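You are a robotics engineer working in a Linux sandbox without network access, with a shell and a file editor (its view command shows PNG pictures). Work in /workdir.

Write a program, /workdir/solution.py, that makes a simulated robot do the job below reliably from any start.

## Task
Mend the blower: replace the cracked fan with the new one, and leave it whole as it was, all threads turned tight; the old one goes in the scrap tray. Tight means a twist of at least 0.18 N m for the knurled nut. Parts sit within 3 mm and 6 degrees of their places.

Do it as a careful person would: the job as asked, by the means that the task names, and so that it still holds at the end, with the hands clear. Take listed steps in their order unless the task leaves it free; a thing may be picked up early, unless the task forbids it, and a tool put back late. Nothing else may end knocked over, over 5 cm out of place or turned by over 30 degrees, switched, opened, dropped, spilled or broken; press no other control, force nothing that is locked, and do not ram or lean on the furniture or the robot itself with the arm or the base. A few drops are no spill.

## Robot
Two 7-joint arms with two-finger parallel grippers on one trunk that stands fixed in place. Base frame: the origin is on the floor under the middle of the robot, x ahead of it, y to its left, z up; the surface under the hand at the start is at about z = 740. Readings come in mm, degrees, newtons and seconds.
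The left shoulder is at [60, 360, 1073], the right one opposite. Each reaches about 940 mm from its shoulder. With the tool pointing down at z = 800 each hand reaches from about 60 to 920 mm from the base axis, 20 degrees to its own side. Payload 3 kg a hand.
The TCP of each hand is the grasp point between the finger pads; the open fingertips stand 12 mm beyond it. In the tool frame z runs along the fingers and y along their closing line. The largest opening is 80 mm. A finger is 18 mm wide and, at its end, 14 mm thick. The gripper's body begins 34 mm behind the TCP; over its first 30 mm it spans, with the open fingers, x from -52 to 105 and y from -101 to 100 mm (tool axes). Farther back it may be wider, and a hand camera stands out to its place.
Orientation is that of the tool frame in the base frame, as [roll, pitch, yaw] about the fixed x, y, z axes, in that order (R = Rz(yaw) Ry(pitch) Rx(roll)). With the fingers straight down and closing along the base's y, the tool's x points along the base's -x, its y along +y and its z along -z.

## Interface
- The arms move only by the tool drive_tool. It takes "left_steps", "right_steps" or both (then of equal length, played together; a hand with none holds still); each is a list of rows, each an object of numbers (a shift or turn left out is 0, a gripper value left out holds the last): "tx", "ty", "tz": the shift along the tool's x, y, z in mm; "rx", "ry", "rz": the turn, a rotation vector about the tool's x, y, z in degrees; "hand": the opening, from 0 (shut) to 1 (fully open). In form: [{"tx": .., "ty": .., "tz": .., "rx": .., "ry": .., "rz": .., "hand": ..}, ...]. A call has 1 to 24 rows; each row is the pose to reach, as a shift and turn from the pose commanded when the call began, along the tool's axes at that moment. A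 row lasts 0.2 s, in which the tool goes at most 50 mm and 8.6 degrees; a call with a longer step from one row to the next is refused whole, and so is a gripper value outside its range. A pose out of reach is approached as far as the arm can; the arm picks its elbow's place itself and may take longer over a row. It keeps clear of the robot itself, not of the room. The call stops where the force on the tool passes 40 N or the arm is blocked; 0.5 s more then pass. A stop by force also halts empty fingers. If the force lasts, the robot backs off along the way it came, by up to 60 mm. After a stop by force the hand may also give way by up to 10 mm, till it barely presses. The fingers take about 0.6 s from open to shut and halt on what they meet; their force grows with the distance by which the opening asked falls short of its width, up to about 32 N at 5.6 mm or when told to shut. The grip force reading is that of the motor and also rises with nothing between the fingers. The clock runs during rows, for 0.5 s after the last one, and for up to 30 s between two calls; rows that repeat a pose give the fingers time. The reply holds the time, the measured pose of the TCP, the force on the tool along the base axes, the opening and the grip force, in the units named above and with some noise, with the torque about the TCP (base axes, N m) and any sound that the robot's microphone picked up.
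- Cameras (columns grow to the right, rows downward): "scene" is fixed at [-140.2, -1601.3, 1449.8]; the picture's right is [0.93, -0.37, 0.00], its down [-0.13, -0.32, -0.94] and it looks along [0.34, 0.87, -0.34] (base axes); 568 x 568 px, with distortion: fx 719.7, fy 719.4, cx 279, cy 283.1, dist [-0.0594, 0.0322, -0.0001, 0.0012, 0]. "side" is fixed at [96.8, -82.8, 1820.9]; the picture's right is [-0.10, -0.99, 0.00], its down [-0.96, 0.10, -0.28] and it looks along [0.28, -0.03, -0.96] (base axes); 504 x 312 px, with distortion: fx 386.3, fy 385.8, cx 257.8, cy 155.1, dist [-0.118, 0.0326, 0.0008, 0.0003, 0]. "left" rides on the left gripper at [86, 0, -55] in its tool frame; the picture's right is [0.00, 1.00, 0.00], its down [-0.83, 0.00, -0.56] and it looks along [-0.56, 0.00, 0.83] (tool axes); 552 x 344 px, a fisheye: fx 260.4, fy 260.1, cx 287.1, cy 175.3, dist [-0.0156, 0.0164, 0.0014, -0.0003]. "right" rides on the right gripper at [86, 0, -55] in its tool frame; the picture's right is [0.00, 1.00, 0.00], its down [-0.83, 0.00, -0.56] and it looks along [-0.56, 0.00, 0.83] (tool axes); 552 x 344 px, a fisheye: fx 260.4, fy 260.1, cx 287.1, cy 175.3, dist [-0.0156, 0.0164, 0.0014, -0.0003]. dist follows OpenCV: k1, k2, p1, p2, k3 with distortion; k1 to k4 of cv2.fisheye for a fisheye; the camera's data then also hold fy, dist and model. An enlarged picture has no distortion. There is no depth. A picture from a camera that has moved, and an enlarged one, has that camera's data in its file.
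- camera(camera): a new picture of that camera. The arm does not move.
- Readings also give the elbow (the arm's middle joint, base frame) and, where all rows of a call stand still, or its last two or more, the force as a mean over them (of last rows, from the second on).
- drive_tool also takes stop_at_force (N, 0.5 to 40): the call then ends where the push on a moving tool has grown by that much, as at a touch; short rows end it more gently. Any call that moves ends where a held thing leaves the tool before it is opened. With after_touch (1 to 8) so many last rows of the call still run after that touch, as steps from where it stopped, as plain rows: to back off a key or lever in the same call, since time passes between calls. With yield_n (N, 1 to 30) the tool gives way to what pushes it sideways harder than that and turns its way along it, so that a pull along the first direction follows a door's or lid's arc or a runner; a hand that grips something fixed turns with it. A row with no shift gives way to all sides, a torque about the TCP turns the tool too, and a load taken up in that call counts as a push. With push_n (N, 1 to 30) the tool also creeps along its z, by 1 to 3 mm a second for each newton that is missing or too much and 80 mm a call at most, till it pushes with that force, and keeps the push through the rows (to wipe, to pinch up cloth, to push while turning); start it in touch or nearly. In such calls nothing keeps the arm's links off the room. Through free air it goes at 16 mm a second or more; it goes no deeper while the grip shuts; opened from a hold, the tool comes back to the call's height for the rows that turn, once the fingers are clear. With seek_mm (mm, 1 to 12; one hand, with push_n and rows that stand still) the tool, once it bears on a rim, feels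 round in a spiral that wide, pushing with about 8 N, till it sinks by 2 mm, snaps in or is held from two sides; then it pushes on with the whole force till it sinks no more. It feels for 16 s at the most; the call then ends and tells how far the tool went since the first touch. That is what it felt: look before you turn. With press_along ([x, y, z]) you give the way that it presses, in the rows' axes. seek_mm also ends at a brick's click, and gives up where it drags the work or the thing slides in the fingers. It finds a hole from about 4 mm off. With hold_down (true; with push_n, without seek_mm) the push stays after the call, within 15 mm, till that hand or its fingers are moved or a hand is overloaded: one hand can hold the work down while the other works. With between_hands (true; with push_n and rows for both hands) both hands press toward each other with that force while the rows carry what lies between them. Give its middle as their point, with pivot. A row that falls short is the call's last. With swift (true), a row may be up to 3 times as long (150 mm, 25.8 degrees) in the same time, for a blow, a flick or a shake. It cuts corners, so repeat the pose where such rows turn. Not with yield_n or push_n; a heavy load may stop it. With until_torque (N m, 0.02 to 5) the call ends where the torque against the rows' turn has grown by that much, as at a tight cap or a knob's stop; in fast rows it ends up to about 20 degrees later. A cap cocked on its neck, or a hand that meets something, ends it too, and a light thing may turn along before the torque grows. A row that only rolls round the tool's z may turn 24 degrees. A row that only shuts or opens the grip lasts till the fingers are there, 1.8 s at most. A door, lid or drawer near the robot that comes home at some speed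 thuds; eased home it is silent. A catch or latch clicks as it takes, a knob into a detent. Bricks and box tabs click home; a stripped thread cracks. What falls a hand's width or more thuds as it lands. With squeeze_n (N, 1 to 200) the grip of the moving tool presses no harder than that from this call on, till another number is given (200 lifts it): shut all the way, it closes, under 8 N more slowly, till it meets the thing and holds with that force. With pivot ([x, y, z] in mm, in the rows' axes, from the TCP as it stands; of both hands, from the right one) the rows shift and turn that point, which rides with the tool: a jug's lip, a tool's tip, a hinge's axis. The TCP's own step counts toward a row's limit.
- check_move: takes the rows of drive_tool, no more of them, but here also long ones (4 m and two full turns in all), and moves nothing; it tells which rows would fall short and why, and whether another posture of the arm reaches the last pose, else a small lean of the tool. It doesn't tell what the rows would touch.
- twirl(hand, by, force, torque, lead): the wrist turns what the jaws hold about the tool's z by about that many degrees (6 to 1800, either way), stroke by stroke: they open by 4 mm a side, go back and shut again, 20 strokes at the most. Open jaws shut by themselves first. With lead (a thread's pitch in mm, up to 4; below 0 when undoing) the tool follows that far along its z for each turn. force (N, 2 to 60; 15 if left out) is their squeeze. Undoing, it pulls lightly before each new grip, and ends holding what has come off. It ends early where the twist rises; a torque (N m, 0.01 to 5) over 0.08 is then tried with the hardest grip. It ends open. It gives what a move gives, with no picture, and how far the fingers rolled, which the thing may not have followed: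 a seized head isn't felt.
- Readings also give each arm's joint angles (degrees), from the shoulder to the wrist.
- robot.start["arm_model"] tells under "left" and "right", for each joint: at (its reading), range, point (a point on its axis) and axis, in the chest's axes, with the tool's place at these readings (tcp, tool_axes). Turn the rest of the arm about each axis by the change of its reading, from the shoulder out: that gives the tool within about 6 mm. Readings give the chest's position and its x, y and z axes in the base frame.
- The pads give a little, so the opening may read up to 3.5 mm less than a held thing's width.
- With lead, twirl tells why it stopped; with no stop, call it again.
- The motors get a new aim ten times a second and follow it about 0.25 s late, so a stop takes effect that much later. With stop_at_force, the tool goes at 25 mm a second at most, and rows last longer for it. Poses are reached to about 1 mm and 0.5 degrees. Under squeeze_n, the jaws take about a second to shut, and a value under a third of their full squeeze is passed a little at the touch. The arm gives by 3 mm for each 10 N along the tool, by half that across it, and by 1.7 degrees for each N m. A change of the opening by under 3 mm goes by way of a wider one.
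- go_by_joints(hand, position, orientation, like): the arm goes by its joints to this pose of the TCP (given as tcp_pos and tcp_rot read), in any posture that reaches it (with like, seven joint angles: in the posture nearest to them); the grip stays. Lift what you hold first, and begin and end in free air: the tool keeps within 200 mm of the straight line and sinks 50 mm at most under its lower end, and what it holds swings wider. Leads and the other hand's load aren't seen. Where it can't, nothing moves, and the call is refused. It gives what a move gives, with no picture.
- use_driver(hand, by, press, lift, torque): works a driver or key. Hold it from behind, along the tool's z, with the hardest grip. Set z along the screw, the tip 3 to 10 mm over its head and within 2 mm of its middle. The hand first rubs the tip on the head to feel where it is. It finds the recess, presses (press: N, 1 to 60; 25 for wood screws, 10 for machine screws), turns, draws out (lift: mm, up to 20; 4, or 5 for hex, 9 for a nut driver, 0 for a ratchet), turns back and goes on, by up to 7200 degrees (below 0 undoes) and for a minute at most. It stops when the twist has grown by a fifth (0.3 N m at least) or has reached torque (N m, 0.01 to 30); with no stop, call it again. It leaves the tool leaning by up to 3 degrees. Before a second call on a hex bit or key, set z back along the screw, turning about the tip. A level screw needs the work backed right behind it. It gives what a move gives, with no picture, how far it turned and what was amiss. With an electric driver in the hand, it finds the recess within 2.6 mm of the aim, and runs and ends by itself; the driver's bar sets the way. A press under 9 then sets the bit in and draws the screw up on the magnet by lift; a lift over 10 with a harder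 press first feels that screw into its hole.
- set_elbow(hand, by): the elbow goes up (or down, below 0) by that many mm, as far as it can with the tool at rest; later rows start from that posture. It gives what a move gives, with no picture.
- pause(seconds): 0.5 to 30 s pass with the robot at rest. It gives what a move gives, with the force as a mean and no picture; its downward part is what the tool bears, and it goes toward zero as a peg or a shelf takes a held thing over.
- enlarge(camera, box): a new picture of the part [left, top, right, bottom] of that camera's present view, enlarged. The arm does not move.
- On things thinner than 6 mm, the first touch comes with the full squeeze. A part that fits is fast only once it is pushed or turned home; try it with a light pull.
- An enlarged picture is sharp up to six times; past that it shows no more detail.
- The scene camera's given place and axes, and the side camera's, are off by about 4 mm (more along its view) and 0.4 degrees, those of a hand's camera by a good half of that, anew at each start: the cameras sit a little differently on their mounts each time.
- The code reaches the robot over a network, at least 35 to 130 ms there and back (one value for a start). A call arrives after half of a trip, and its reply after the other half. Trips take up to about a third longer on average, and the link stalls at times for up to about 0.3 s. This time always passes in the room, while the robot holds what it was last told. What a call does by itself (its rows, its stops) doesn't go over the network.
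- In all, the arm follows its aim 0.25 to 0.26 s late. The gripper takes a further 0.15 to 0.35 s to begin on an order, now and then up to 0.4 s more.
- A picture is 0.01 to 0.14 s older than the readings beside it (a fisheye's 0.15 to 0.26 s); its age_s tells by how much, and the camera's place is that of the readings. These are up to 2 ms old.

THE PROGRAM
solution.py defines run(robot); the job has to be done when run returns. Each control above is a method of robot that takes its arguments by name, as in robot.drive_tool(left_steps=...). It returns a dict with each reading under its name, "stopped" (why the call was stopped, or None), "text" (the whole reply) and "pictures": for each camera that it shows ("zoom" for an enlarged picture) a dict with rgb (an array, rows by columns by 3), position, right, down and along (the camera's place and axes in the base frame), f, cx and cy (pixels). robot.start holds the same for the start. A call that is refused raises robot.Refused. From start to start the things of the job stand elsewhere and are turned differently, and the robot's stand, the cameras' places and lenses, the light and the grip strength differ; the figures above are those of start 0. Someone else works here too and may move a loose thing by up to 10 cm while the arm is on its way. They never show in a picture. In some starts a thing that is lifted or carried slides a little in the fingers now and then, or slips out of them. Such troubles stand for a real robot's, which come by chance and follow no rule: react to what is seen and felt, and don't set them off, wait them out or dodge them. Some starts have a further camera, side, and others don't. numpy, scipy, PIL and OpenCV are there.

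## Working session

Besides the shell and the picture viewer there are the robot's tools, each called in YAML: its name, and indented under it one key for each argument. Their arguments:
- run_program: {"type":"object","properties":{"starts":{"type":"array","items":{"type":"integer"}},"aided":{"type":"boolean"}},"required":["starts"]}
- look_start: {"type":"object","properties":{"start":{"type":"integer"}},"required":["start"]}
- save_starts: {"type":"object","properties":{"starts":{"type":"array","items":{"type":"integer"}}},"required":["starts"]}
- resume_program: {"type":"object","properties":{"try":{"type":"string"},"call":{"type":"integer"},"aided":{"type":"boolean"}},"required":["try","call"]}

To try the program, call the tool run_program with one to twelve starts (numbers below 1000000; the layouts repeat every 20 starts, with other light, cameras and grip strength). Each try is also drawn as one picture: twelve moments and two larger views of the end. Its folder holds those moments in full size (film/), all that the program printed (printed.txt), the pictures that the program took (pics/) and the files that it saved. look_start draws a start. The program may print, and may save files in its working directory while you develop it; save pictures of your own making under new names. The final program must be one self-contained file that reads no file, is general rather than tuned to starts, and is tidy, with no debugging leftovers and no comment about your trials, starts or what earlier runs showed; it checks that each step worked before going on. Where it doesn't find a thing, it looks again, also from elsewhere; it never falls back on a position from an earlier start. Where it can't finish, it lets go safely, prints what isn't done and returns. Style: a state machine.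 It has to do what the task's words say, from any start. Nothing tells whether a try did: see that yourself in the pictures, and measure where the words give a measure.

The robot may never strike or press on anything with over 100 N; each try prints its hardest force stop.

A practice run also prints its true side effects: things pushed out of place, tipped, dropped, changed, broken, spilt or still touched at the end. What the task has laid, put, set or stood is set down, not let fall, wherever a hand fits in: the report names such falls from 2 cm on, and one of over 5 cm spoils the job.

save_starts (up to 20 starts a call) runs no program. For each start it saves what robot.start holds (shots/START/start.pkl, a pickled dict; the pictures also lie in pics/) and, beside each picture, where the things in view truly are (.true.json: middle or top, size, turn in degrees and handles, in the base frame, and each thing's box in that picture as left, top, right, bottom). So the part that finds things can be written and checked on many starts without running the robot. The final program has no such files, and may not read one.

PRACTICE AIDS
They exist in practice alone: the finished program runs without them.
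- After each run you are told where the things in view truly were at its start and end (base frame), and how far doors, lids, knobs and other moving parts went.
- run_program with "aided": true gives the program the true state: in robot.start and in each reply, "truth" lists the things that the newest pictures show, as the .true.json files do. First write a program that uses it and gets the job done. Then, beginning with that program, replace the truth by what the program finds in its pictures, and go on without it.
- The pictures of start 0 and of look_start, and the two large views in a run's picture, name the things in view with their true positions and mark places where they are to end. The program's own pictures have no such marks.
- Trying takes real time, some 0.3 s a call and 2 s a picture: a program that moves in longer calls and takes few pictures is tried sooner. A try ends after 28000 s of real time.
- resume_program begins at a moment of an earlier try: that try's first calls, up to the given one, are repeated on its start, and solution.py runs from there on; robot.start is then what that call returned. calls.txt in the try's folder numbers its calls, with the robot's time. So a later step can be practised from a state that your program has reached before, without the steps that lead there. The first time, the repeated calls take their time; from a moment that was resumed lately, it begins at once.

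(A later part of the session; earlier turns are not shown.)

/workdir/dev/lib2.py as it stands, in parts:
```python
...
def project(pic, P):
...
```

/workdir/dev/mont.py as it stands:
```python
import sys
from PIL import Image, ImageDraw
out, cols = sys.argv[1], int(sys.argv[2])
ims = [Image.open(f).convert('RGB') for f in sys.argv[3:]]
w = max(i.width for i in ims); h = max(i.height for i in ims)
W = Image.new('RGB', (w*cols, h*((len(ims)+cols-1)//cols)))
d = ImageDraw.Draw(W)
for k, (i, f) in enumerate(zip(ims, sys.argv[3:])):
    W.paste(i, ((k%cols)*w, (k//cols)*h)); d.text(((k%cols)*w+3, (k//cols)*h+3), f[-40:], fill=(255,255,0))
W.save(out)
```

```bash
cd /workdir; python3 -c "
import pickle,glob
from PIL import Image
for s in [21,22,23,24,25,26,27,28,29,30,34,35]:
    for h in ['left','right']:
        o=pickle.load(open(f'runs/012_start{s}/survey_{h}.pkl','rb'))
        Image.fromarray(o['pictures'][h]['rgb']).save(f'pics/sv_{s}_{h}.png')
"
python3 dev/mont.py pics/m_sv.png 4 pics/sv_21_left.png pics/sv_21_right.png pics/sv_22_left.png pics/sv_22_right.png pics/sv_23_left.png pics/sv_23_right.png pics/sv_24_left.png pics/sv_24_right.png pics/sv_25_left.png pics/sv_25_right.png pics/sv_26_left.png pics/sv_26_right.png
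```

```text
(no output)
```

View /workdir/pics/m_sv.png

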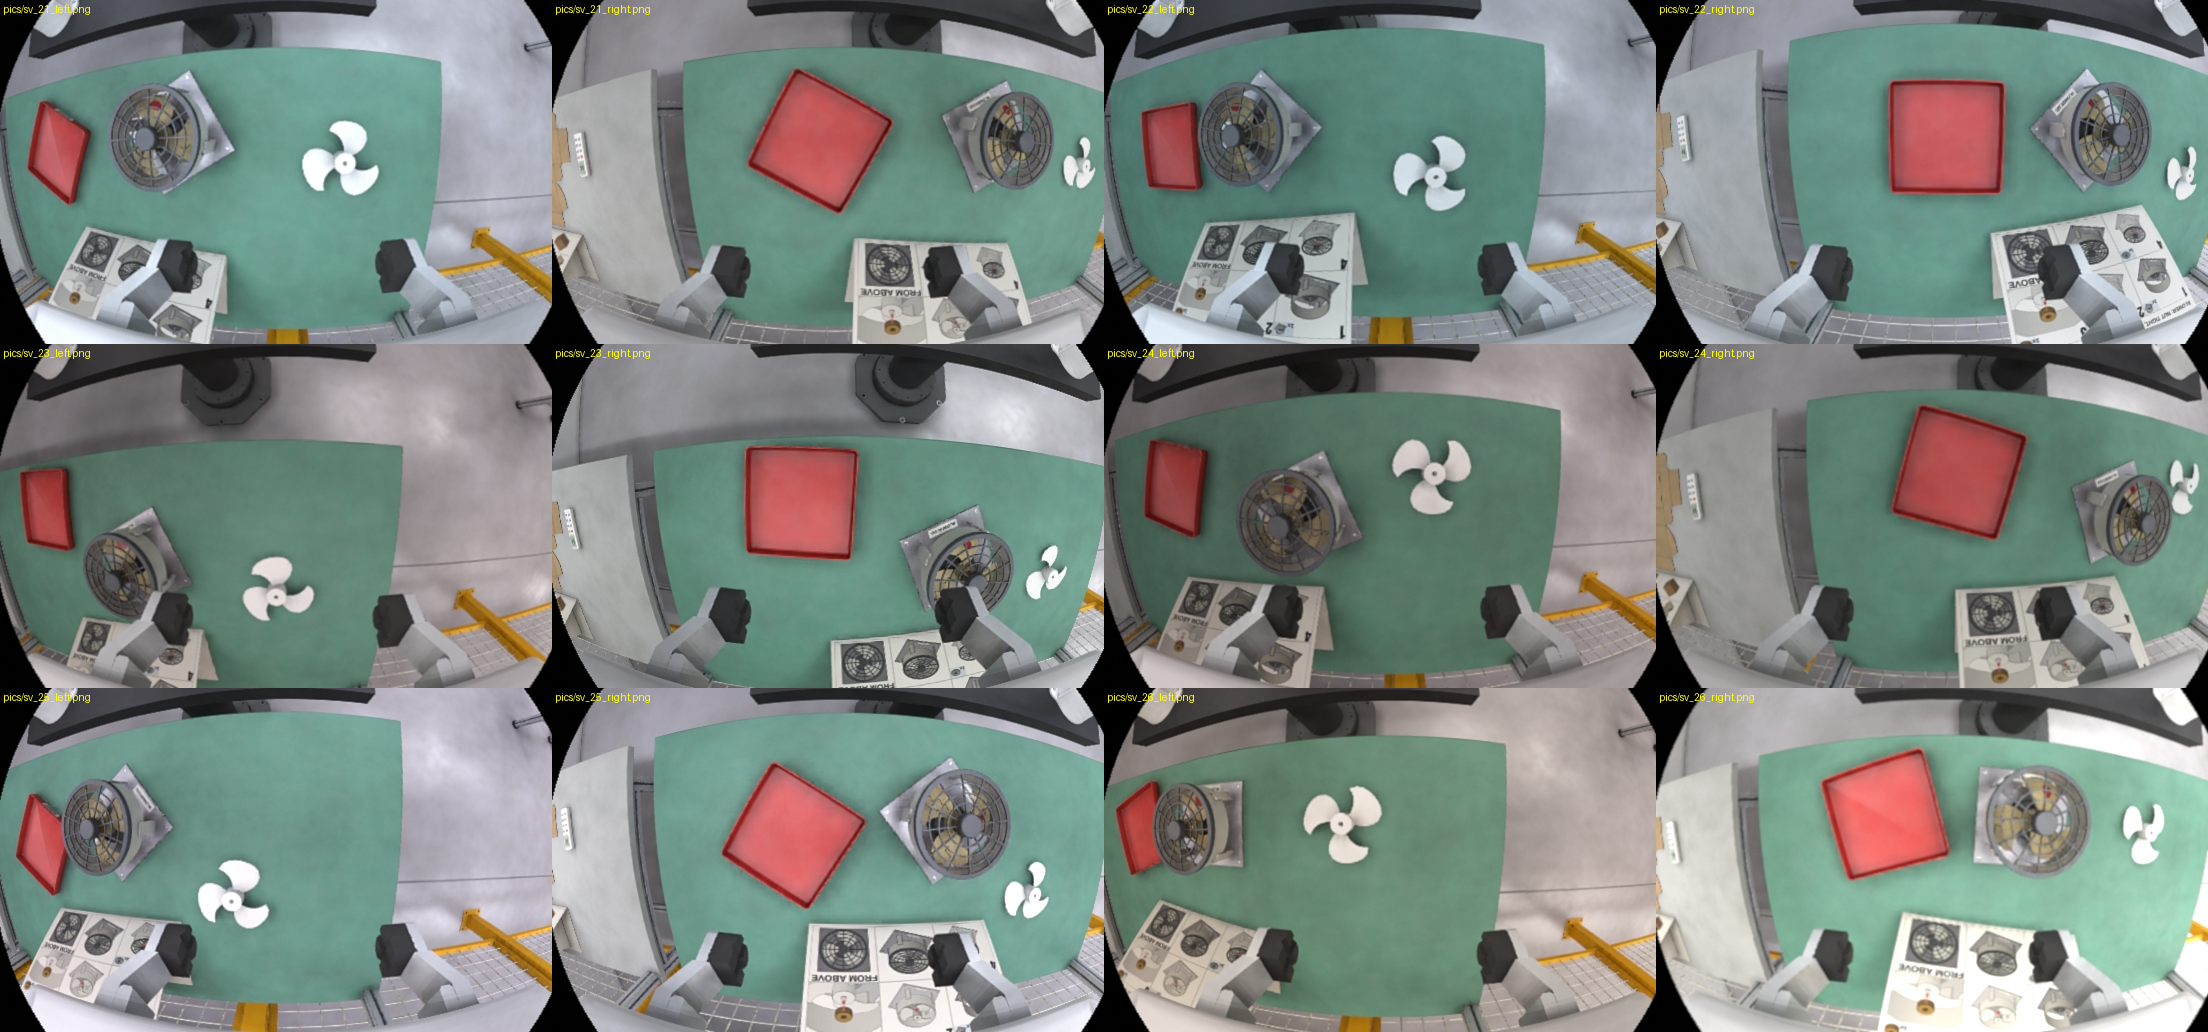

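```bash
cd /workdir; ls runs/00[3-9]_start0/*.png runs/010_start0/*.png | tr '\n' ' '; python3 dev/mont.py pics/m1.png 4 runs/003_start0/topz.png runs/003_start0/oblz.png runs/005_start0/topz.png runs/005_start0/oblz.png runs/009_start0/topz.png runs/009_start0/fanoblz.png runs/009_start0/fanoblzz.png runs/009_start0/fanheldz.png runs/009_start0/nutheldz.png runs/010_start0/guardoblz.png runs/010_start0/guardgripz.png runs/010_start0/guardoverz.png
```

```text
runs/003_start0/fan.png runs/003_start0/fano.png runs/003_start0/fanoz.png runs/003_start0/fanz.png runs/003_start0/fanzz.png runs/003_start0/film.png runs/003_start0/leaf.png runs/003_start0/leafz.png runs/003_start0/obl.png runs/003_start0/oblz.png runs/003_start0/oblzz.png runs/003_start0/top.png runs/003_start0/topz.png runs/003_start0/topzz.png runs/004_start0/film.png runs/004_start0/grip.png runs/004_start0/held.png runs/004_start0/scene.png runs/005_start0/film.png runs/005_start0/guard_table.png runs/005_start0/nutgrip.png runs/005_start0/nutoff.png runs/005_start0/obl.png runs/005_start0/oblz.png runs/005_start0/top.png runs/005_start0/topz.png runs/005_start0/topzz.png runs/006_start0/film.png runs/006_start0/nutheld.png runs/006_start0/nutheldz.png runs/006_start0/obl.png runs/006_start0/oblz.png runs/006_start0/oldgrip.png runs/006_start0/oldheld.png runs/006_start0/top.png runs/006_start0/topz.png runs/006_start0/topzz.png runs/007_start0/film.png runs/007_start0/nutheld.png runs/007_start0/nutheldz.png runs/008_start0/film.png runs/008_start0/nuttable.png runs/008_start0/nuttablez.png runs/008_start0/obl.png runs/008_start0/oblz.png runs/008_start0/oldgrip.png runs/008_start0/oldgripz.png runs/008_start0/oldheld.png runs/008_start0/top.png runs/008_start0/topz.png runs/008_start0/topzz.png runs/009_start0/fangrip.png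 runs/009_start0/fangripz.png runs/009_start0/fanheld.png runs/009_start0/fanheldz.png runs/009_start0/fanobl.png runs/009_start0/fanoblz.png runs/009_start0/fanoblzz.png runs/009_start0/fanon.png runs/009_start0/fanonz.png runs/009_start0/film.png runs/009_start0/nutheld.png runs/009_start0/nutheldz.png runs/009_start0/top.png runs/009_start0/topz.png runs/009_start0/topzz.png runs/010_start0/end.png runs/010_start0/endz.png runs/010_start0/film.png runs/010_start0/guardgrip.png runs/010_start0/guardgripz.png runs/010_start0/guardobl.png runs/010_start0/guardoblz.png runs/010_start0/guardoblzz.png runs/010_start0/guardover.png runs/010_start0/guardoverz.png runs/010_start0/nuton.png runs/010_start0/nutonz.png 
```

View /workdir/pics/m1.png

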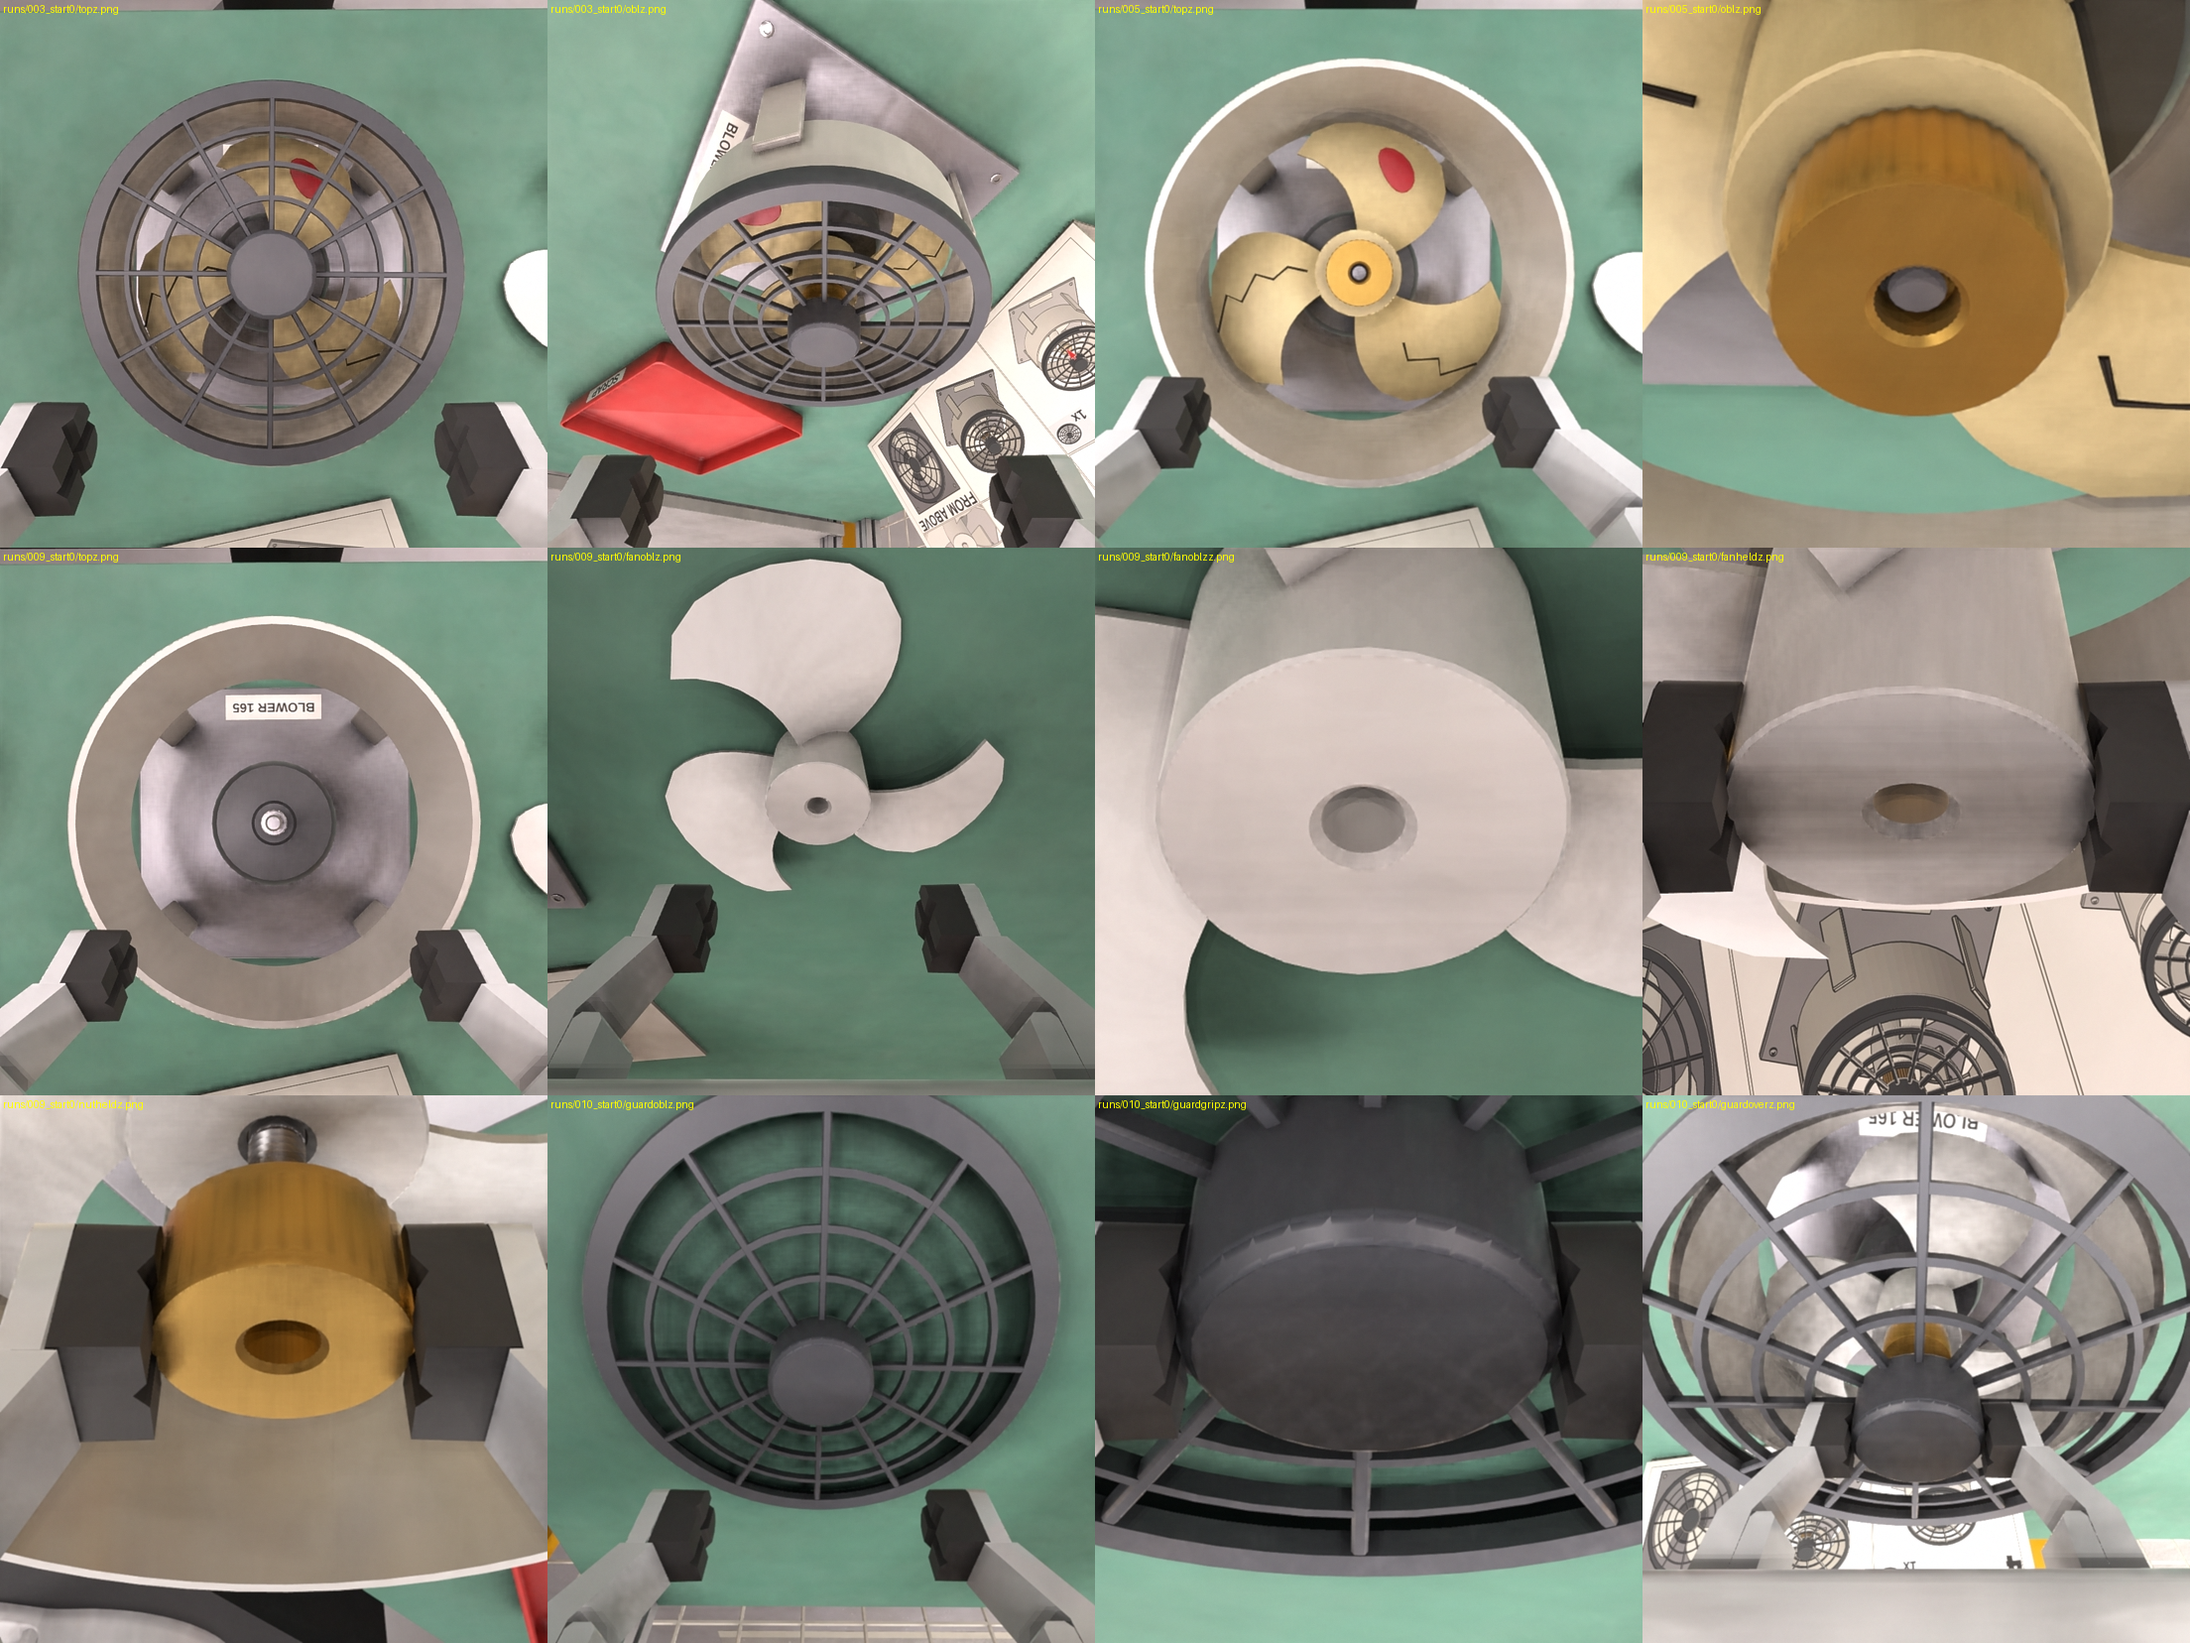

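```bash
cd /workdir; cat > dev/mos.py <<'E'
import pickle, sys, numpy as np, cv2
sys.path.insert(0,'dev')
from lib2 import project
from PIL import Image
ims=[]
for s in [21,22,23,24,25,26,27,28,29,30,34,35]:
    xs=np.arange(100,1150,3.); ys=np.arange(-900,900,3.)
    X,Y=np.meshgrid(xs,ys,indexing='ij'); P=np.stack([X,Y,X*0+740],-1).reshape(-1,3)
    out=np.zeros(X.shape+(3,),np.uint8); free=np.zeros(X.shape,bool)
    for h in ['left','right']:
        p=pickle.load(open(f'runs/012_start{s}/survey_{h}.pkl','rb'))['pictures'][h]
        uv=project(p,P).reshape(X.shape+(2,)).astype(np.float32)
        im=cv2.remap(p['rgb'],uv[...,0],uv[...,1],cv2.INTER_LINEAR)
        f=im.astype(float); g=(f[...,1]>1.15*f[...,0])&(f[...,1]>1.03*f[...,2])&(f[...,1]>40)
        side=(Y>0) if h=='left' else (Y<=0)
        use=(side&~free)|(g&~free)
        out[use]=im[use]; free|=g
    out=np.ascontiguousarray(out)
    for sy in (360,-360):
        cv2.circle(out,(int((sy+900)/3),int((60-100)/3)),int(780/3),(255,255,0),1)
    Image.fromarray(out[::-1,::-1]).save(f'pics/mos_{s}.png')
E
python3 dev/mos.py; python3 dev/mont.py pics/m2.png 3 pics/mos_*.png
```

```text
(no output)
```

View /workdir/pics/m2.png

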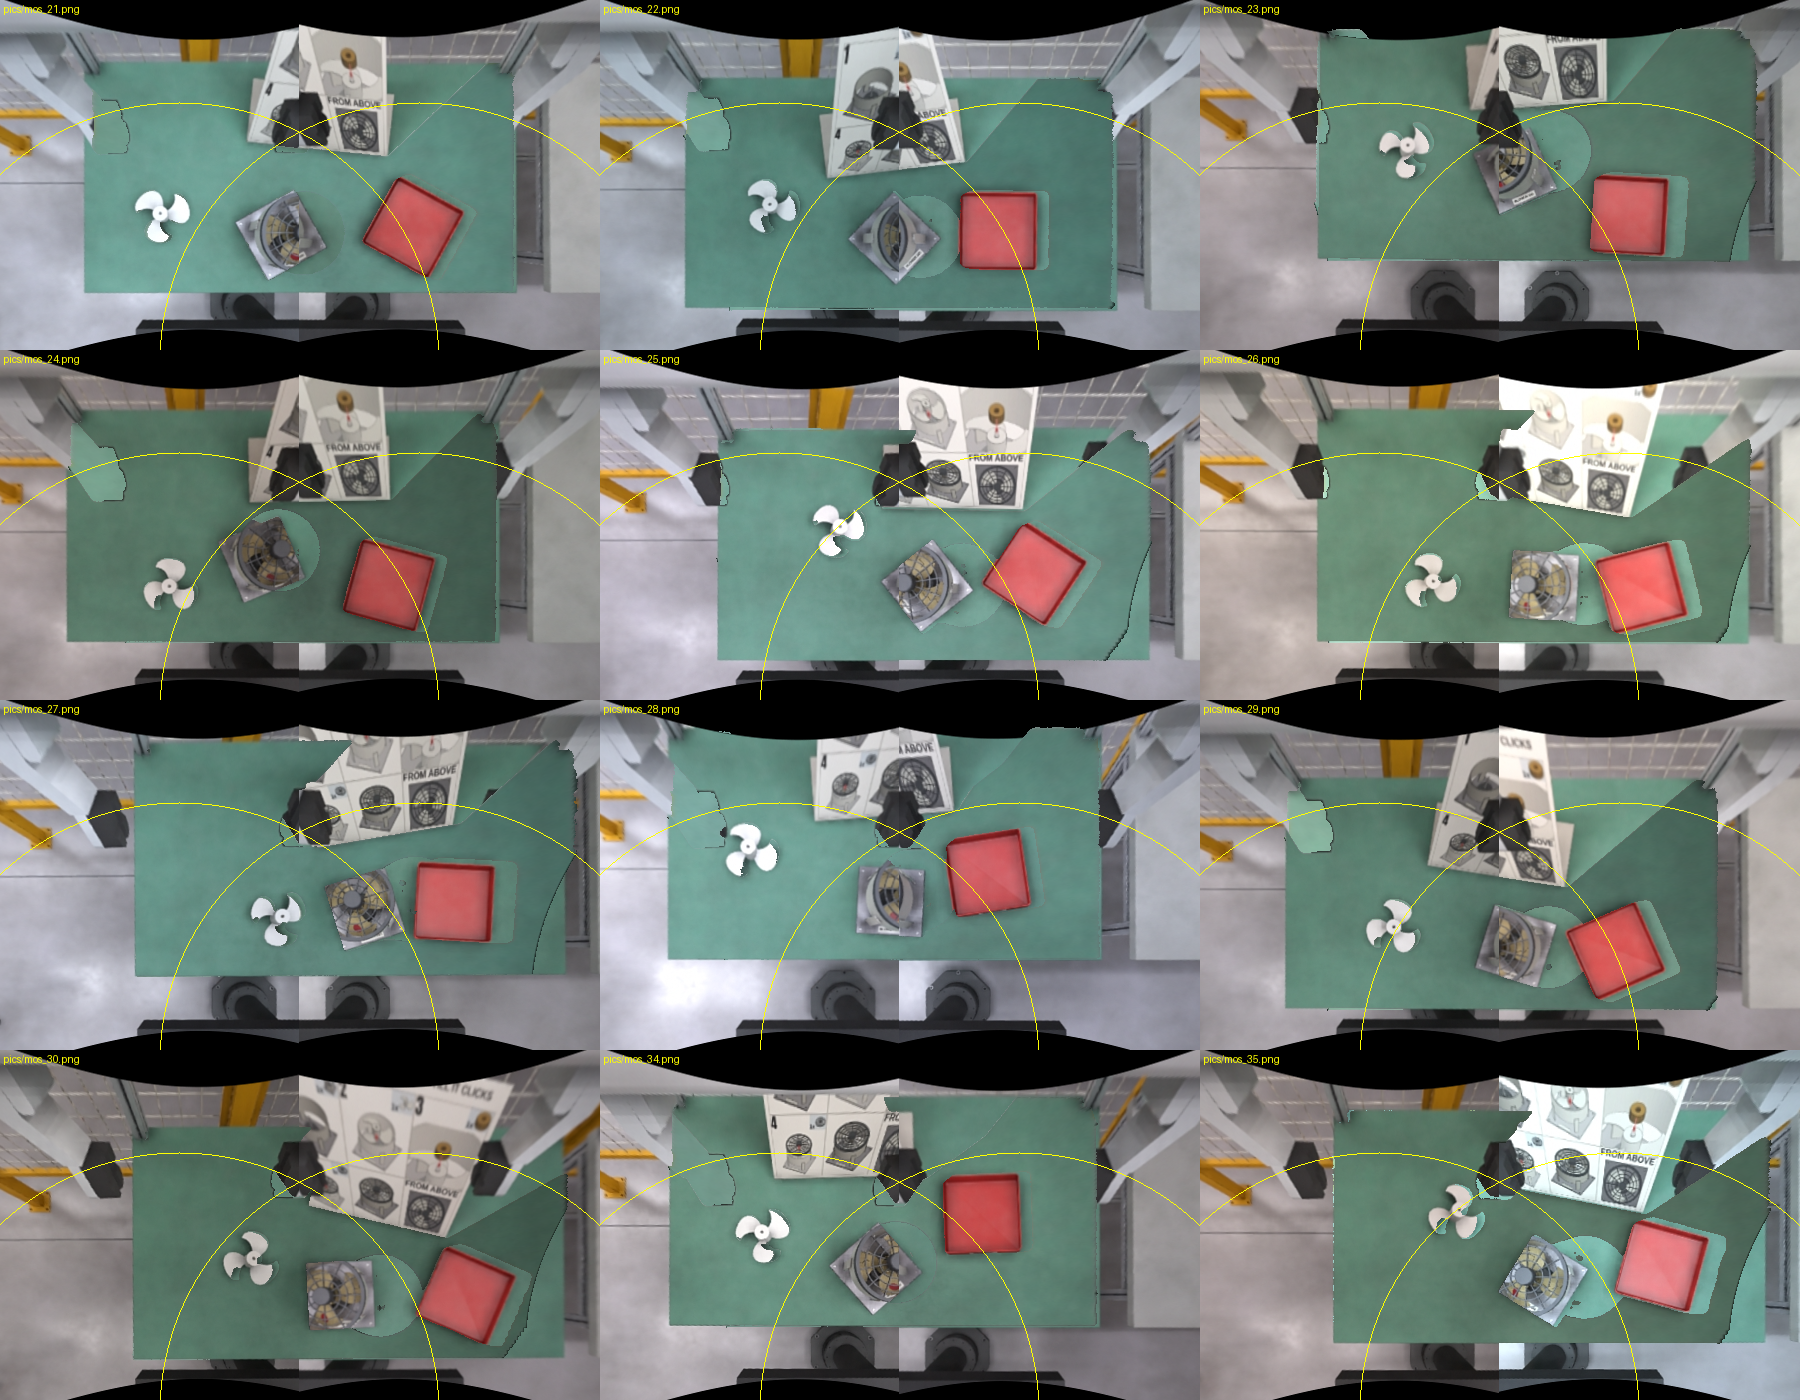

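```bash
cd /workdir; cut -c1-230 runs/010_start0/printed.txt | head -70; ls runs/010_start0/pics | head -30; tail -5 runs/010_start0/calls.txt | cut -c1-200
```

```text
turn t 352.2 [416.0, -18.3, 852.6] [-180.0, -0.1] yaw -55.2 F [3.8, -0.5, 0.6] T [-0.05, -0.03, 0.0] w 28.4 32.5 [60.0, -350.0] || 
turn t 364.3 [415.3, -17.3, 851.1] [-179.8, 0.2] yaw -54.9 F [-2.0, 0.9, 0.0] T [-0.02, -0.03, -0.03] w 28.1 32.4 [60.0, -350.0] || 
turn t 373.7 [416.1, -17.9, 850.3] [-179.9, 0.0] yaw -55.4 F [-3.4, -1.4, 4.9] T [-0.02, 0.04, -0.05] w 28.3 31.7 [60.0, -350.0] || 
turn t 385.8 [416.2, -17.5, 848.9] [-180.0, -0.3] yaw -55.0 F [-0.5, 1.8, 0.7] T [0.01, 0.03, 0.01] w 28.2 32.2 [60.0, -350.0] || 
turn t 395.4 [416.4, -18.1, 848.3] [-180.0, 0.2] yaw -55.5 F [0.0, 0.6, 0.2] T [-0.04, 0.03, -0.03] w 28.3 31.8 [60.0, -350.0] || 
turn t 408.5 [416.3, -18.4, 847.1] [179.8, 0.1] yaw -55.1 F [3.1, -0.2, -0.4] T [-0.01, -0.01, 0.01] w 28.1 32.1 [60.0, -350.0] || 
turn t 416.7 [416.3, -18.2, 846.2] [179.9, 0.1] yaw 78.3 F [-0.6, 1.5, 1.4] T [0.08, -0.13, -0.16] w 28.3 32.1 [160.0, -210.0] || stopped in row 9 (right hand): the torque grew by the amount asked; the commanded pose is now the me
     fan [417.0, -18.0, 825.0] -94.0 0; cracked fan [417.0, -377.0, 773.0] -86.0 0; knurled nut [416.0, -18.0, 839.0] 41.0 0; fan guard [679.0, -520.0, 754.0] -90.0 0; fan housing [416.0, -18.0, 796.0] -92.0 0
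step t 417.5 [416.4, -18.5, 846.2] [180.0, 0.2] yaw 77.2 F [2.0, 4.1, 0.9] T [-0.04, 0.13, 0.24] w 28.3 31.9 [190.0, -220.0] || 
step t 418.2 [416.3, -18.6, 846.2] [-180.0, 0.2] yaw 75.3 F [0.3, 0.1, 1.0] T [-0.02, -0.07, 0.32] w 28.3 32.1 [190.0, -220.0] || 
step t 419.0 [416.4, -18.5, 846.2] [-180.0, 0.2] yaw 73.3 F [1.2, 0.6, -0.1] T [-0.09, -0.08, 0.17] w 28.3 31.8 [150.0, -220.0] || 
step t 419.7 [416.4, -18.4, 846.2] [180.0, 0.2] yaw 71.5 F [1.7, -0.1, 0.3] T [0.12, 0.0, 0.36] w 28.3 31.9 [150.0, -220.0] || 
     fan [416.0, -18.0, 825.0] -94.0 0; cracked fan [417.0, -377.0, 773.0] -86.0 0; knurled nut [416.0, -18.0, 839.0] 36.0 0; fan guard [679.0, -520.0, 754.0] -90.0 0; fan housing [416.0, -18.0, 796.0] -92.0 0
step t 420.5 [416.4, -18.4, 846.2] [-180.0, 0.2] yaw 69.5 F [-0.4, -0.1, -0.1] T [0.13, 0.21, 0.45] w 28.3 31.6 [150.0, -220.0] || 
pause t 423.1 [416.4, -18.4, 846.1] [-180.0, 0.2] yaw 69.0 F [-0.04, -0.03, 0.56] T [0.19, 0.3, 0.21] w 28.3 32.3  || 
open t 424.0 [416.4, -18.4, 846.1] [180.0, 0.2] yaw 68.5 F [-0.02, 0.07, 0.36] T [0.01, -0.02, 0.0] w 45.2 0.1 [150.0, -220.0] || 
     fan [416.0, -18.0, 825.0] -94.0 0; cracked fan [417.0, -377.0, 773.0] -86.0 0; knurled nut [416.0, -18.0, 839.0] 34.0 0; fan guard [679.0, -520.0, 754.0] -90.0 0; fan housing [416.0, -18.0, 796.0] -92.0 0
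grip t 438.9 [679.7, -519.8, 767.2] [-179.9, 0.0] yaw 0.3 F [-0.14, -0.07, 0.09] T [-0.09, 0.16, 0.01] w 42.1 32.5 [160.0, -220.0] || 
touch t 450.4 [416.4, -18.5, 870.1] [-179.9, 0.2] yaw 0.3 F [-1.8, -0.8, -0.4] T [-0.09, 0.06, -0.12] w 42.1 31.9 [70.0, -290.0] || heard: snap | stopped in row 9 (right hand): the force on the tool changed by as much as was asked
     fan [416.0, -18.0, 825.0] -94.0 0; cracked fan [417.0, -377.0, 773.0] -86.0 0; knurled nut [416.0, -19.0, 839.0] 34.0 0; fan guard [416.0, -19.0, 858.0] -90.0 0; fan housing [416.0, -19.0, 796.0] -92.0 0
press t 451.6 [416.4, -18.5, 870.1] [-179.9, 0.3] yaw 0.3 F [-3.44, 0.17, -0.01] T [-0.25, -0.04, -0.18] w 42.1 31.4 [70.0, -290.0] || 
press t 452.8 [416.4, -18.5, 870.1] [-179.9, 0.4] yaw 0.3 F [-1.16, -0.81, 2.5] T [-0.27, -0.11, -0.03] w 42.1 32.2 [70.0, -290.0] || 
press t 453.9 [416.4, -18.4, 870.1] [-179.9, 0.4] yaw 0.3 F [-3.22, -4.7, 8.31] T [-0.23, -0.11, -0.13] w 42.1 31.5 [70.0, -290.0] || 
press t 455.1 [416.4, -18.4, 870.1] [-179.9, 0.4] yaw 0.3 F [-1.9, -2.16, 7.49] T [0.15, 0.14, 0.02] w 42.1 32.3 [70.0, -290.0] || 
press t 456.2 [416.4, -18.4, 870.1] [-179.9, 0.4] yaw 0.3 F [-2.62, -2.42, 9.87] T [-0.24, -0.08, -0.06] w 42.1 31.8 [70.0, -290.0] || 
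press t 457.4 [416.4, -18.4, 870.1] [-179.9, 0.5] yaw 0.3 F [-0.98, -4.06, 11.73] T [0.07, 0.12, 0.17] w 42.1 32.2 [70.0, -290.0] || 
press t 458.5 [416.4, -18.4, 870.1] [-179.9, 0.6] yaw 0.3 F [-1.58, -4.67, 14.37] T [-0.23, -0.07, -0.14] w 42.1 31.9 [80.0, -290.0] || 
press t 459.6 [416.5, -18.4, 870.1] [-179.9, 0.5] yaw 0.3 F [-5.98, -7.34, 18.15] T [-0.01, 0.03, 0.08] w 42.1 32.2 [80.0, -290.0] || 
press t 460.8 [416.5, -18.3, 870.1] [-179.9, 0.5] yaw 0.3 F [-6.67, -8.46, 20.16] T [-0.22, 0.02, -0.07] w 42.1 32.2 [80.0, -290.0] || 
press t 461.9 [416.5, -18.3, 870.1] [-179.9, 0.5] yaw 0.3 F [-6.75, -7.94, 20.24] T [-0.18, -0.06, -0.08] w 42.1 31.7 [80.0, -290.0] || 
press t 463.1 [416.5, -18.3, 870.1] [-179.9, 0.5] yaw 0.3 F [-7.16, -8.78, 22.49] T [-0.22, 0.02, 0.02] w 42.1 31.8 [80.0, -290.0] || 
press t 464.2 [416.5, -18.3, 870.1] [-179.9, 0.6] yaw 0.3 F [-4.75, -7.91, 26.05] T [-0.2, 0.07, -0.01] w 42.1 31.6 [80.0, -290.0] || 
     fan [416.0, -18.0, 825.0] -94.0 0; cracked fan [417.0, -377.0, 773.0] -86.0 0; knurled nut [416.0, -18.0, 839.0] 34.0 0; fan guard [416.0, -18.0, 858.0] -90.0 0; fan housing [416.0, -18.0, 796.0] -92.0 0
pull t 465.6 [416.5, -18.2, 870.0] [-179.9, 0.6] yaw 0.3 F [-1.8, -5.1, 14.8] T [-0.33, -0.08, -0.14] w 42.1 31.7 [80.0, -290.0] || 
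     fan [416.0, -18.0, 825.0] -94.0 0; cracked fan [417.0, -377.0, 773.0] -86.0 0; knurled nut [416.0, -18.0, 839.0] 34.0 0; fan guard [416.0, -18.0, 858.0] -90.0 0; fan housing [416.0, -18.0, 796.0] -92.0 0
383_right.json
383_right.png
388_right.json
388_right.png
393_right.json
393_right.png
396_right.json
396_right.png
397_zoom.json
397_zoom.png
400_right.json
400_right.png
401_zoom.json
401_zoom.png
402_zoom.json
402_zoom.png
409_right.json
409_right.png
410_zoom.json
410_zoom.png
418_right.json
418_right.png
419_zoom.json
419_zoom.png
421_right.json
421_right.png
434_right.json
434_right.png
438_right.json
438_right.png
385 467.2 s drive_tool
386 468.3 s drive_tool
387 468.4 s camera
388 468.4 s camera
389 468.7 s enlarge
```

```bash
cd /workdir; cut -c1-200 runs/011_start0/printed.txt | tail -62; grep -n "down\|seek\|over" runs/009_start0/printed.txt | cut -c1-420
```

```text
start t 416.0 [416.2, -17.1, 846.7] [-179.8, 0.4] yaw 234.5 F [0.0, -0.53, 0.22] T [0.01, 0.02, -0.01] w 28.3 31.8 [350.0, -60.0] || 
 t 417.5 [416.5, -18.4, 846.3] [-180.0, 0.3] yaw 144.4 F [0.0, -1.3, 2.6] T [0.1, 0.03, -0.02] w 28.3 31.7 [260.0, -150.0] || 
seat t 420.8 [416.0, -18.8, 846.2] [180.0, 0.2] yaw 93.8 F [-0.9, 2.0, 0.3] T [0.01, 0.01, -0.09] w 28.3 32.0 [210.0, -200.0] || stopped in row 14 (right hand): the torque grew by the amount asked; th
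     knurled nut [416.0, -18.0, 839.0] 56.0 0; fan [416.0, -18.0, 825.0] -92.0 0; fan housing [416.0, -18.0, 796.0] -90.0 0
yaw 91.1 [0.08, 0.02, 0.03, 0.04] mean 0.043  [-0.26, 0.04, 0.16]
yaw 88.4 [0.1, 0.01, 0.04, -0.01] mean 0.035  [-0.15, 0.02, 0.25]
     knurled nut [416.0, -18.0, 839.0] 51.0 0; fan [416.0, -18.0, 825.0] -92.0 0; fan housing [416.0, -18.0, 796.0] -90.0 0
yaw 85.3 [0.14, 0.13, 0.03, 0.0] mean 0.075  [-1.67, -3.5, 1.08]
yaw 82.4 [0.18, 0.11, 0.08, 0.09] mean 0.115  [-1.63, -3.48, 1.0]
     knurled nut [416.0, -18.0, 839.0] 46.0 0; fan [416.0, -18.0, 825.0] -93.0 0; fan housing [416.0, -18.0, 796.0] -90.0 0
yaw 79.4 [0.22, 0.21, 0.03, -0.09] mean 0.092  [-0.33, 0.0, 0.8]
yaw 76.5 [0.27, 0.2, 0.01, 0.02] mean 0.125  [-0.32, 0.39, 0.87]
     knurled nut [416.0, -18.0, 839.0] 40.0 0; fan [416.0, -18.0, 825.0] -93.0 0; fan housing [416.0, -18.0, 796.0] -91.0 0
yaw 73.4 [0.34, 0.28, 0.28, 0.15] mean 0.263  [0.06, -0.01, 0.42]
yaw 70.5 [0.19, 0.27, 0.2, 0.06] mean 0.180  [0.04, 0.06, -3.16]
     knurled nut [416.0, -18.0, 839.0] 36.0 0; fan [417.0, -18.0, 825.0] -93.0 0; fan housing [416.0, -18.0, 796.0] -91.0 0
yaw 67.4 [0.28, 0.33, 0.19, 0.03] mean 0.208  [0.57, 0.56, 0.04]
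yaw 64.7 [0.21, 0.3, 0.3, 0.06] mean 0.218  [-0.25, 0.3, 0.05]
     knurled nut [416.0, -19.0, 839.0] 30.0 0; fan [416.0, -19.0, 825.0] -97.0 0; fan housing [416.0, -19.0, 796.0] -95.0 0
yaw 61.7 [0.38, 0.23, 0.23, 0.17] mean 0.253  [-0.58, 0.73, -0.46]
yaw 58.7 [0.43, 0.23, 0.2, 0.36] mean 0.305  [-0.32, -0.12, -0.16]
     knurled nut [416.0, -19.0, 839.0] 28.0 0; fan [416.0, -19.0, 825.0] -99.0 0; fan housing [416.0, -19.0, 796.0] -97.0 0
yaw 55.4 [0.38, 0.37, 0.36, 0.24] mean 0.337  [-0.11, 0.33, -0.07]
yaw 52.6 [0.31, 0.29, 0.23, 0.06] mean 0.222  [-0.02, 0.2, -0.15]
     knurled nut [416.0, -19.0, 839.0] 27.0 0; fan [416.0, -19.0, 825.0] -99.0 0; fan housing [416.0, -19.0, 796.0] -97.0 0
yaw 49.2 [0.29, 0.29, 0.19, 0.06] mean 0.208  [-0.42, -0.32, -0.13]
yaw 46.1 [0.25, 0.01, 0.1, 0.08] mean 0.110  [0.26, -2.19, -0.06]
     knurled nut [416.0, -19.0, 839.0] 27.0 0; fan [416.0, -19.0, 825.0] -99.0 0; fan housing [416.0, -19.0, 796.0] -97.0 0
yaw 43.3 [0.02, 0.13, 0.05, -0.08] mean 0.030  [0.16, -0.03, 2.72]
yaw 40.1 [0.17, 0.07, 0.01, 0.04] mean 0.072  [-0.17, -0.81, 2.7]
     knurled nut [416.0, -19.0, 839.0] 27.0 0; fan [416.0, -19.0, 825.0] -99.0 0; fan housing [416.0, -19.0, 796.0] -97.0 0
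yaw 37.2 [0.12, -0.05, -0.03, -0.01] mean 0.007  [0.46, 0.31, 2.44]
yaw 34.0 [-0.01, -0.21, 0.0, -0.09] mean -0.077  [-0.49, 0.42, 2.88]
     knurled nut [416.0, -19.0, 839.0] 27.0 0; fan [416.0, -19.0, 825.0] -99.0 0; fan housing [416.0, -19.0, 796.0] -97.0 0
yaw 31.0 [-0.08, -0.14, -0.17, -0.28] mean -0.168  [0.15, -0.12, 3.15]
yaw 28.1 [0.11, -0.05, -0.22, -0.03] mean -0.048  [0.42, -0.55, 3.13]
     knurled nut [416.0, -19.0, 839.0] 27.0 0; fan [416.0, -19.0, 825.0] -99.0 0; fan housing [416.0, -19.0, 796.0] -97.0 0
yaw 30.6 [-0.45, -0.26, -0.27] mean -0.327 
yaw 33.8 [-0.34, -0.03, -0.29] mean -0.220 
     knurled nut [416.0, -19.0, 839.0] 33.0 0; fan [416.0, -19.0, 825.0] -99.0 0; fan housing [416.0, -19.0, 796.0] -97.0 0
yaw 36.9 [-0.19, -0.13, 0.04] mean -0.093 
yaw 39.9 [-0.18, -0.05, -0.06] mean -0.097 
     knurled nut [416.0, -18.0, 839.0] 39.0 0; fan [416.0, -18.0, 825.0] -99.0 0; fan housing [416.0, -18.0, 796.0] -96.0 0
yaw 42.9 [-0.08, -0.07, -0.07] mean -0.073 
yaw 45.8 [-0.08, 0.01, -0.07] mean -0.047 
     knurled nut [416.0, -18.0, 839.0] 45.0 0; fan [416.0, -18.0, 825.0] -98.0 0; fan housing [416.0, -18.0, 796.0] -96.0 0
yaw 48.9 [-0.01, -0.07, 0.01] mean -0.023 
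yaw 52.0 [-0.03, 0.03, 0.05] mean 0.017 
     knurled nut [416.0, -18.0, 839.0] 51.0 0; fan [416.0, -18.0, 825.0] -98.0 0; fan housing [416.0, -18.0, 796.0] -96.0 0
yaw 55.2 [-0.04, 0.02, 0.04] mean 0.007 
yaw 58.0 [0.01, -0.01, 0.04] mean 0.013 
     knurled nut [416.0, -18.0, 839.0] 57.0 0; fan [416.0, -18.0, 825.0] -98.0 0; fan housing [416.0, -18.0, 796.0] -96.0 0
yaw 61.1 [0.0, -0.01, 0.02] mean 0.003 
yaw 64.2 [-0.04, 0.01, -0.02] mean -0.017 
     knurled nut [416.0, -18.0, 839.0] 64.0 0; fan [416.0, -18.0, 825.0] -98.0 0; fan housing [416.0, -18.0, 796.0] -96.0 0
yaw 67.1 [0.01, 0.04, 0.0] mean 0.017 
yaw 70.1 [0.01, -0.04, -0.03] mean -0.020 
     knurled nut [416.0, -18.0, 839.0] 70.0 0; fan [416.0, -18.0, 825.0] -98.0 0; fan housing [416.0, -18.0, 796.0] -96.0 0
twirl t 565.1 [415.3, -18.5, 845.0] [-180.0, -0.2] yaw 93.5 F [0.14, 0.2, -0.05] T [0.0, 0.0, 0.0] w 44.7 0.0  || fingers rolled: 31.0 | strokes: 2 | stopped: the twist at the wrist rose to the torque
     knurled nut [416.0, -18.0, 839.0] 34.0 0; fan [416.0, -18.0, 825.0] -98.0 0; fan housing [416.0, -18.0, 796.0] -96.0 0
2:over t 281.5 [417.1, -18.8, 883.9] [180.0, 0.3] yaw -21.4 F [-0.2, 0.0, -0.3] T [0.0, -0.04, 0.0] w 40.2 31.8 [230.0, -130.0] || 
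4:down t 284.2 [416.5, -17.7, 866.2] [180.0, 0.3] yaw -21.3 F [-0.1, 0.8, -0.3] T [-0.03, -0.02, -0.01] w 40.2 32.4 [230.0, -130.0] || stopped in row 8 (left hand): the force on the tool changed by as much as was asked; the commanded pose now lies on the row's line, as far along as the tool got
6:seek t 305.0 [416.8, -17.1, 831.2] [179.9, 0.2] yaw -20.2 F [-0.85, -0.8, 5.91] T [-0.02, 0.01, 0.01] w 39.5 31.6 [220.0, -140.0] || 
8:down t 306.0 [416.8, -17.0, 831.2] [179.9, 0.3] yaw -20.8 F [0.3, -0.8, 2.0] T [-0.02, -0.03, 0.02] w 39.5 32.0 [220.0, -140.0] || stopped in row 2 (left hand): the force on the tool changed by as much as was asked; the commanded pose now lies on the row's line, as far along as the tool got
12:over t 337.3 [416.3, -18.3, 861.7] [-180.0, 0.1] yaw 234.7 F [0.1, 0.1, -1.2] T [-0.01, 0.02, -0.02] w 28.3 32.2 [310.0, -60.0] || 
13:down t 339.6 [416.0, -17.6, 853.9] [-180.0, 0.0] yaw 234.7 F [1.8, 0.4, 0.7] T [0.02, -0.01, 0.01] w 28.3 31.9 [350.0, -60.0] || stopped in row 6 (right hand): the force on the tool changed by as much as was asked; the commanded pose now lies on the row's line, as far along as the tool got
```

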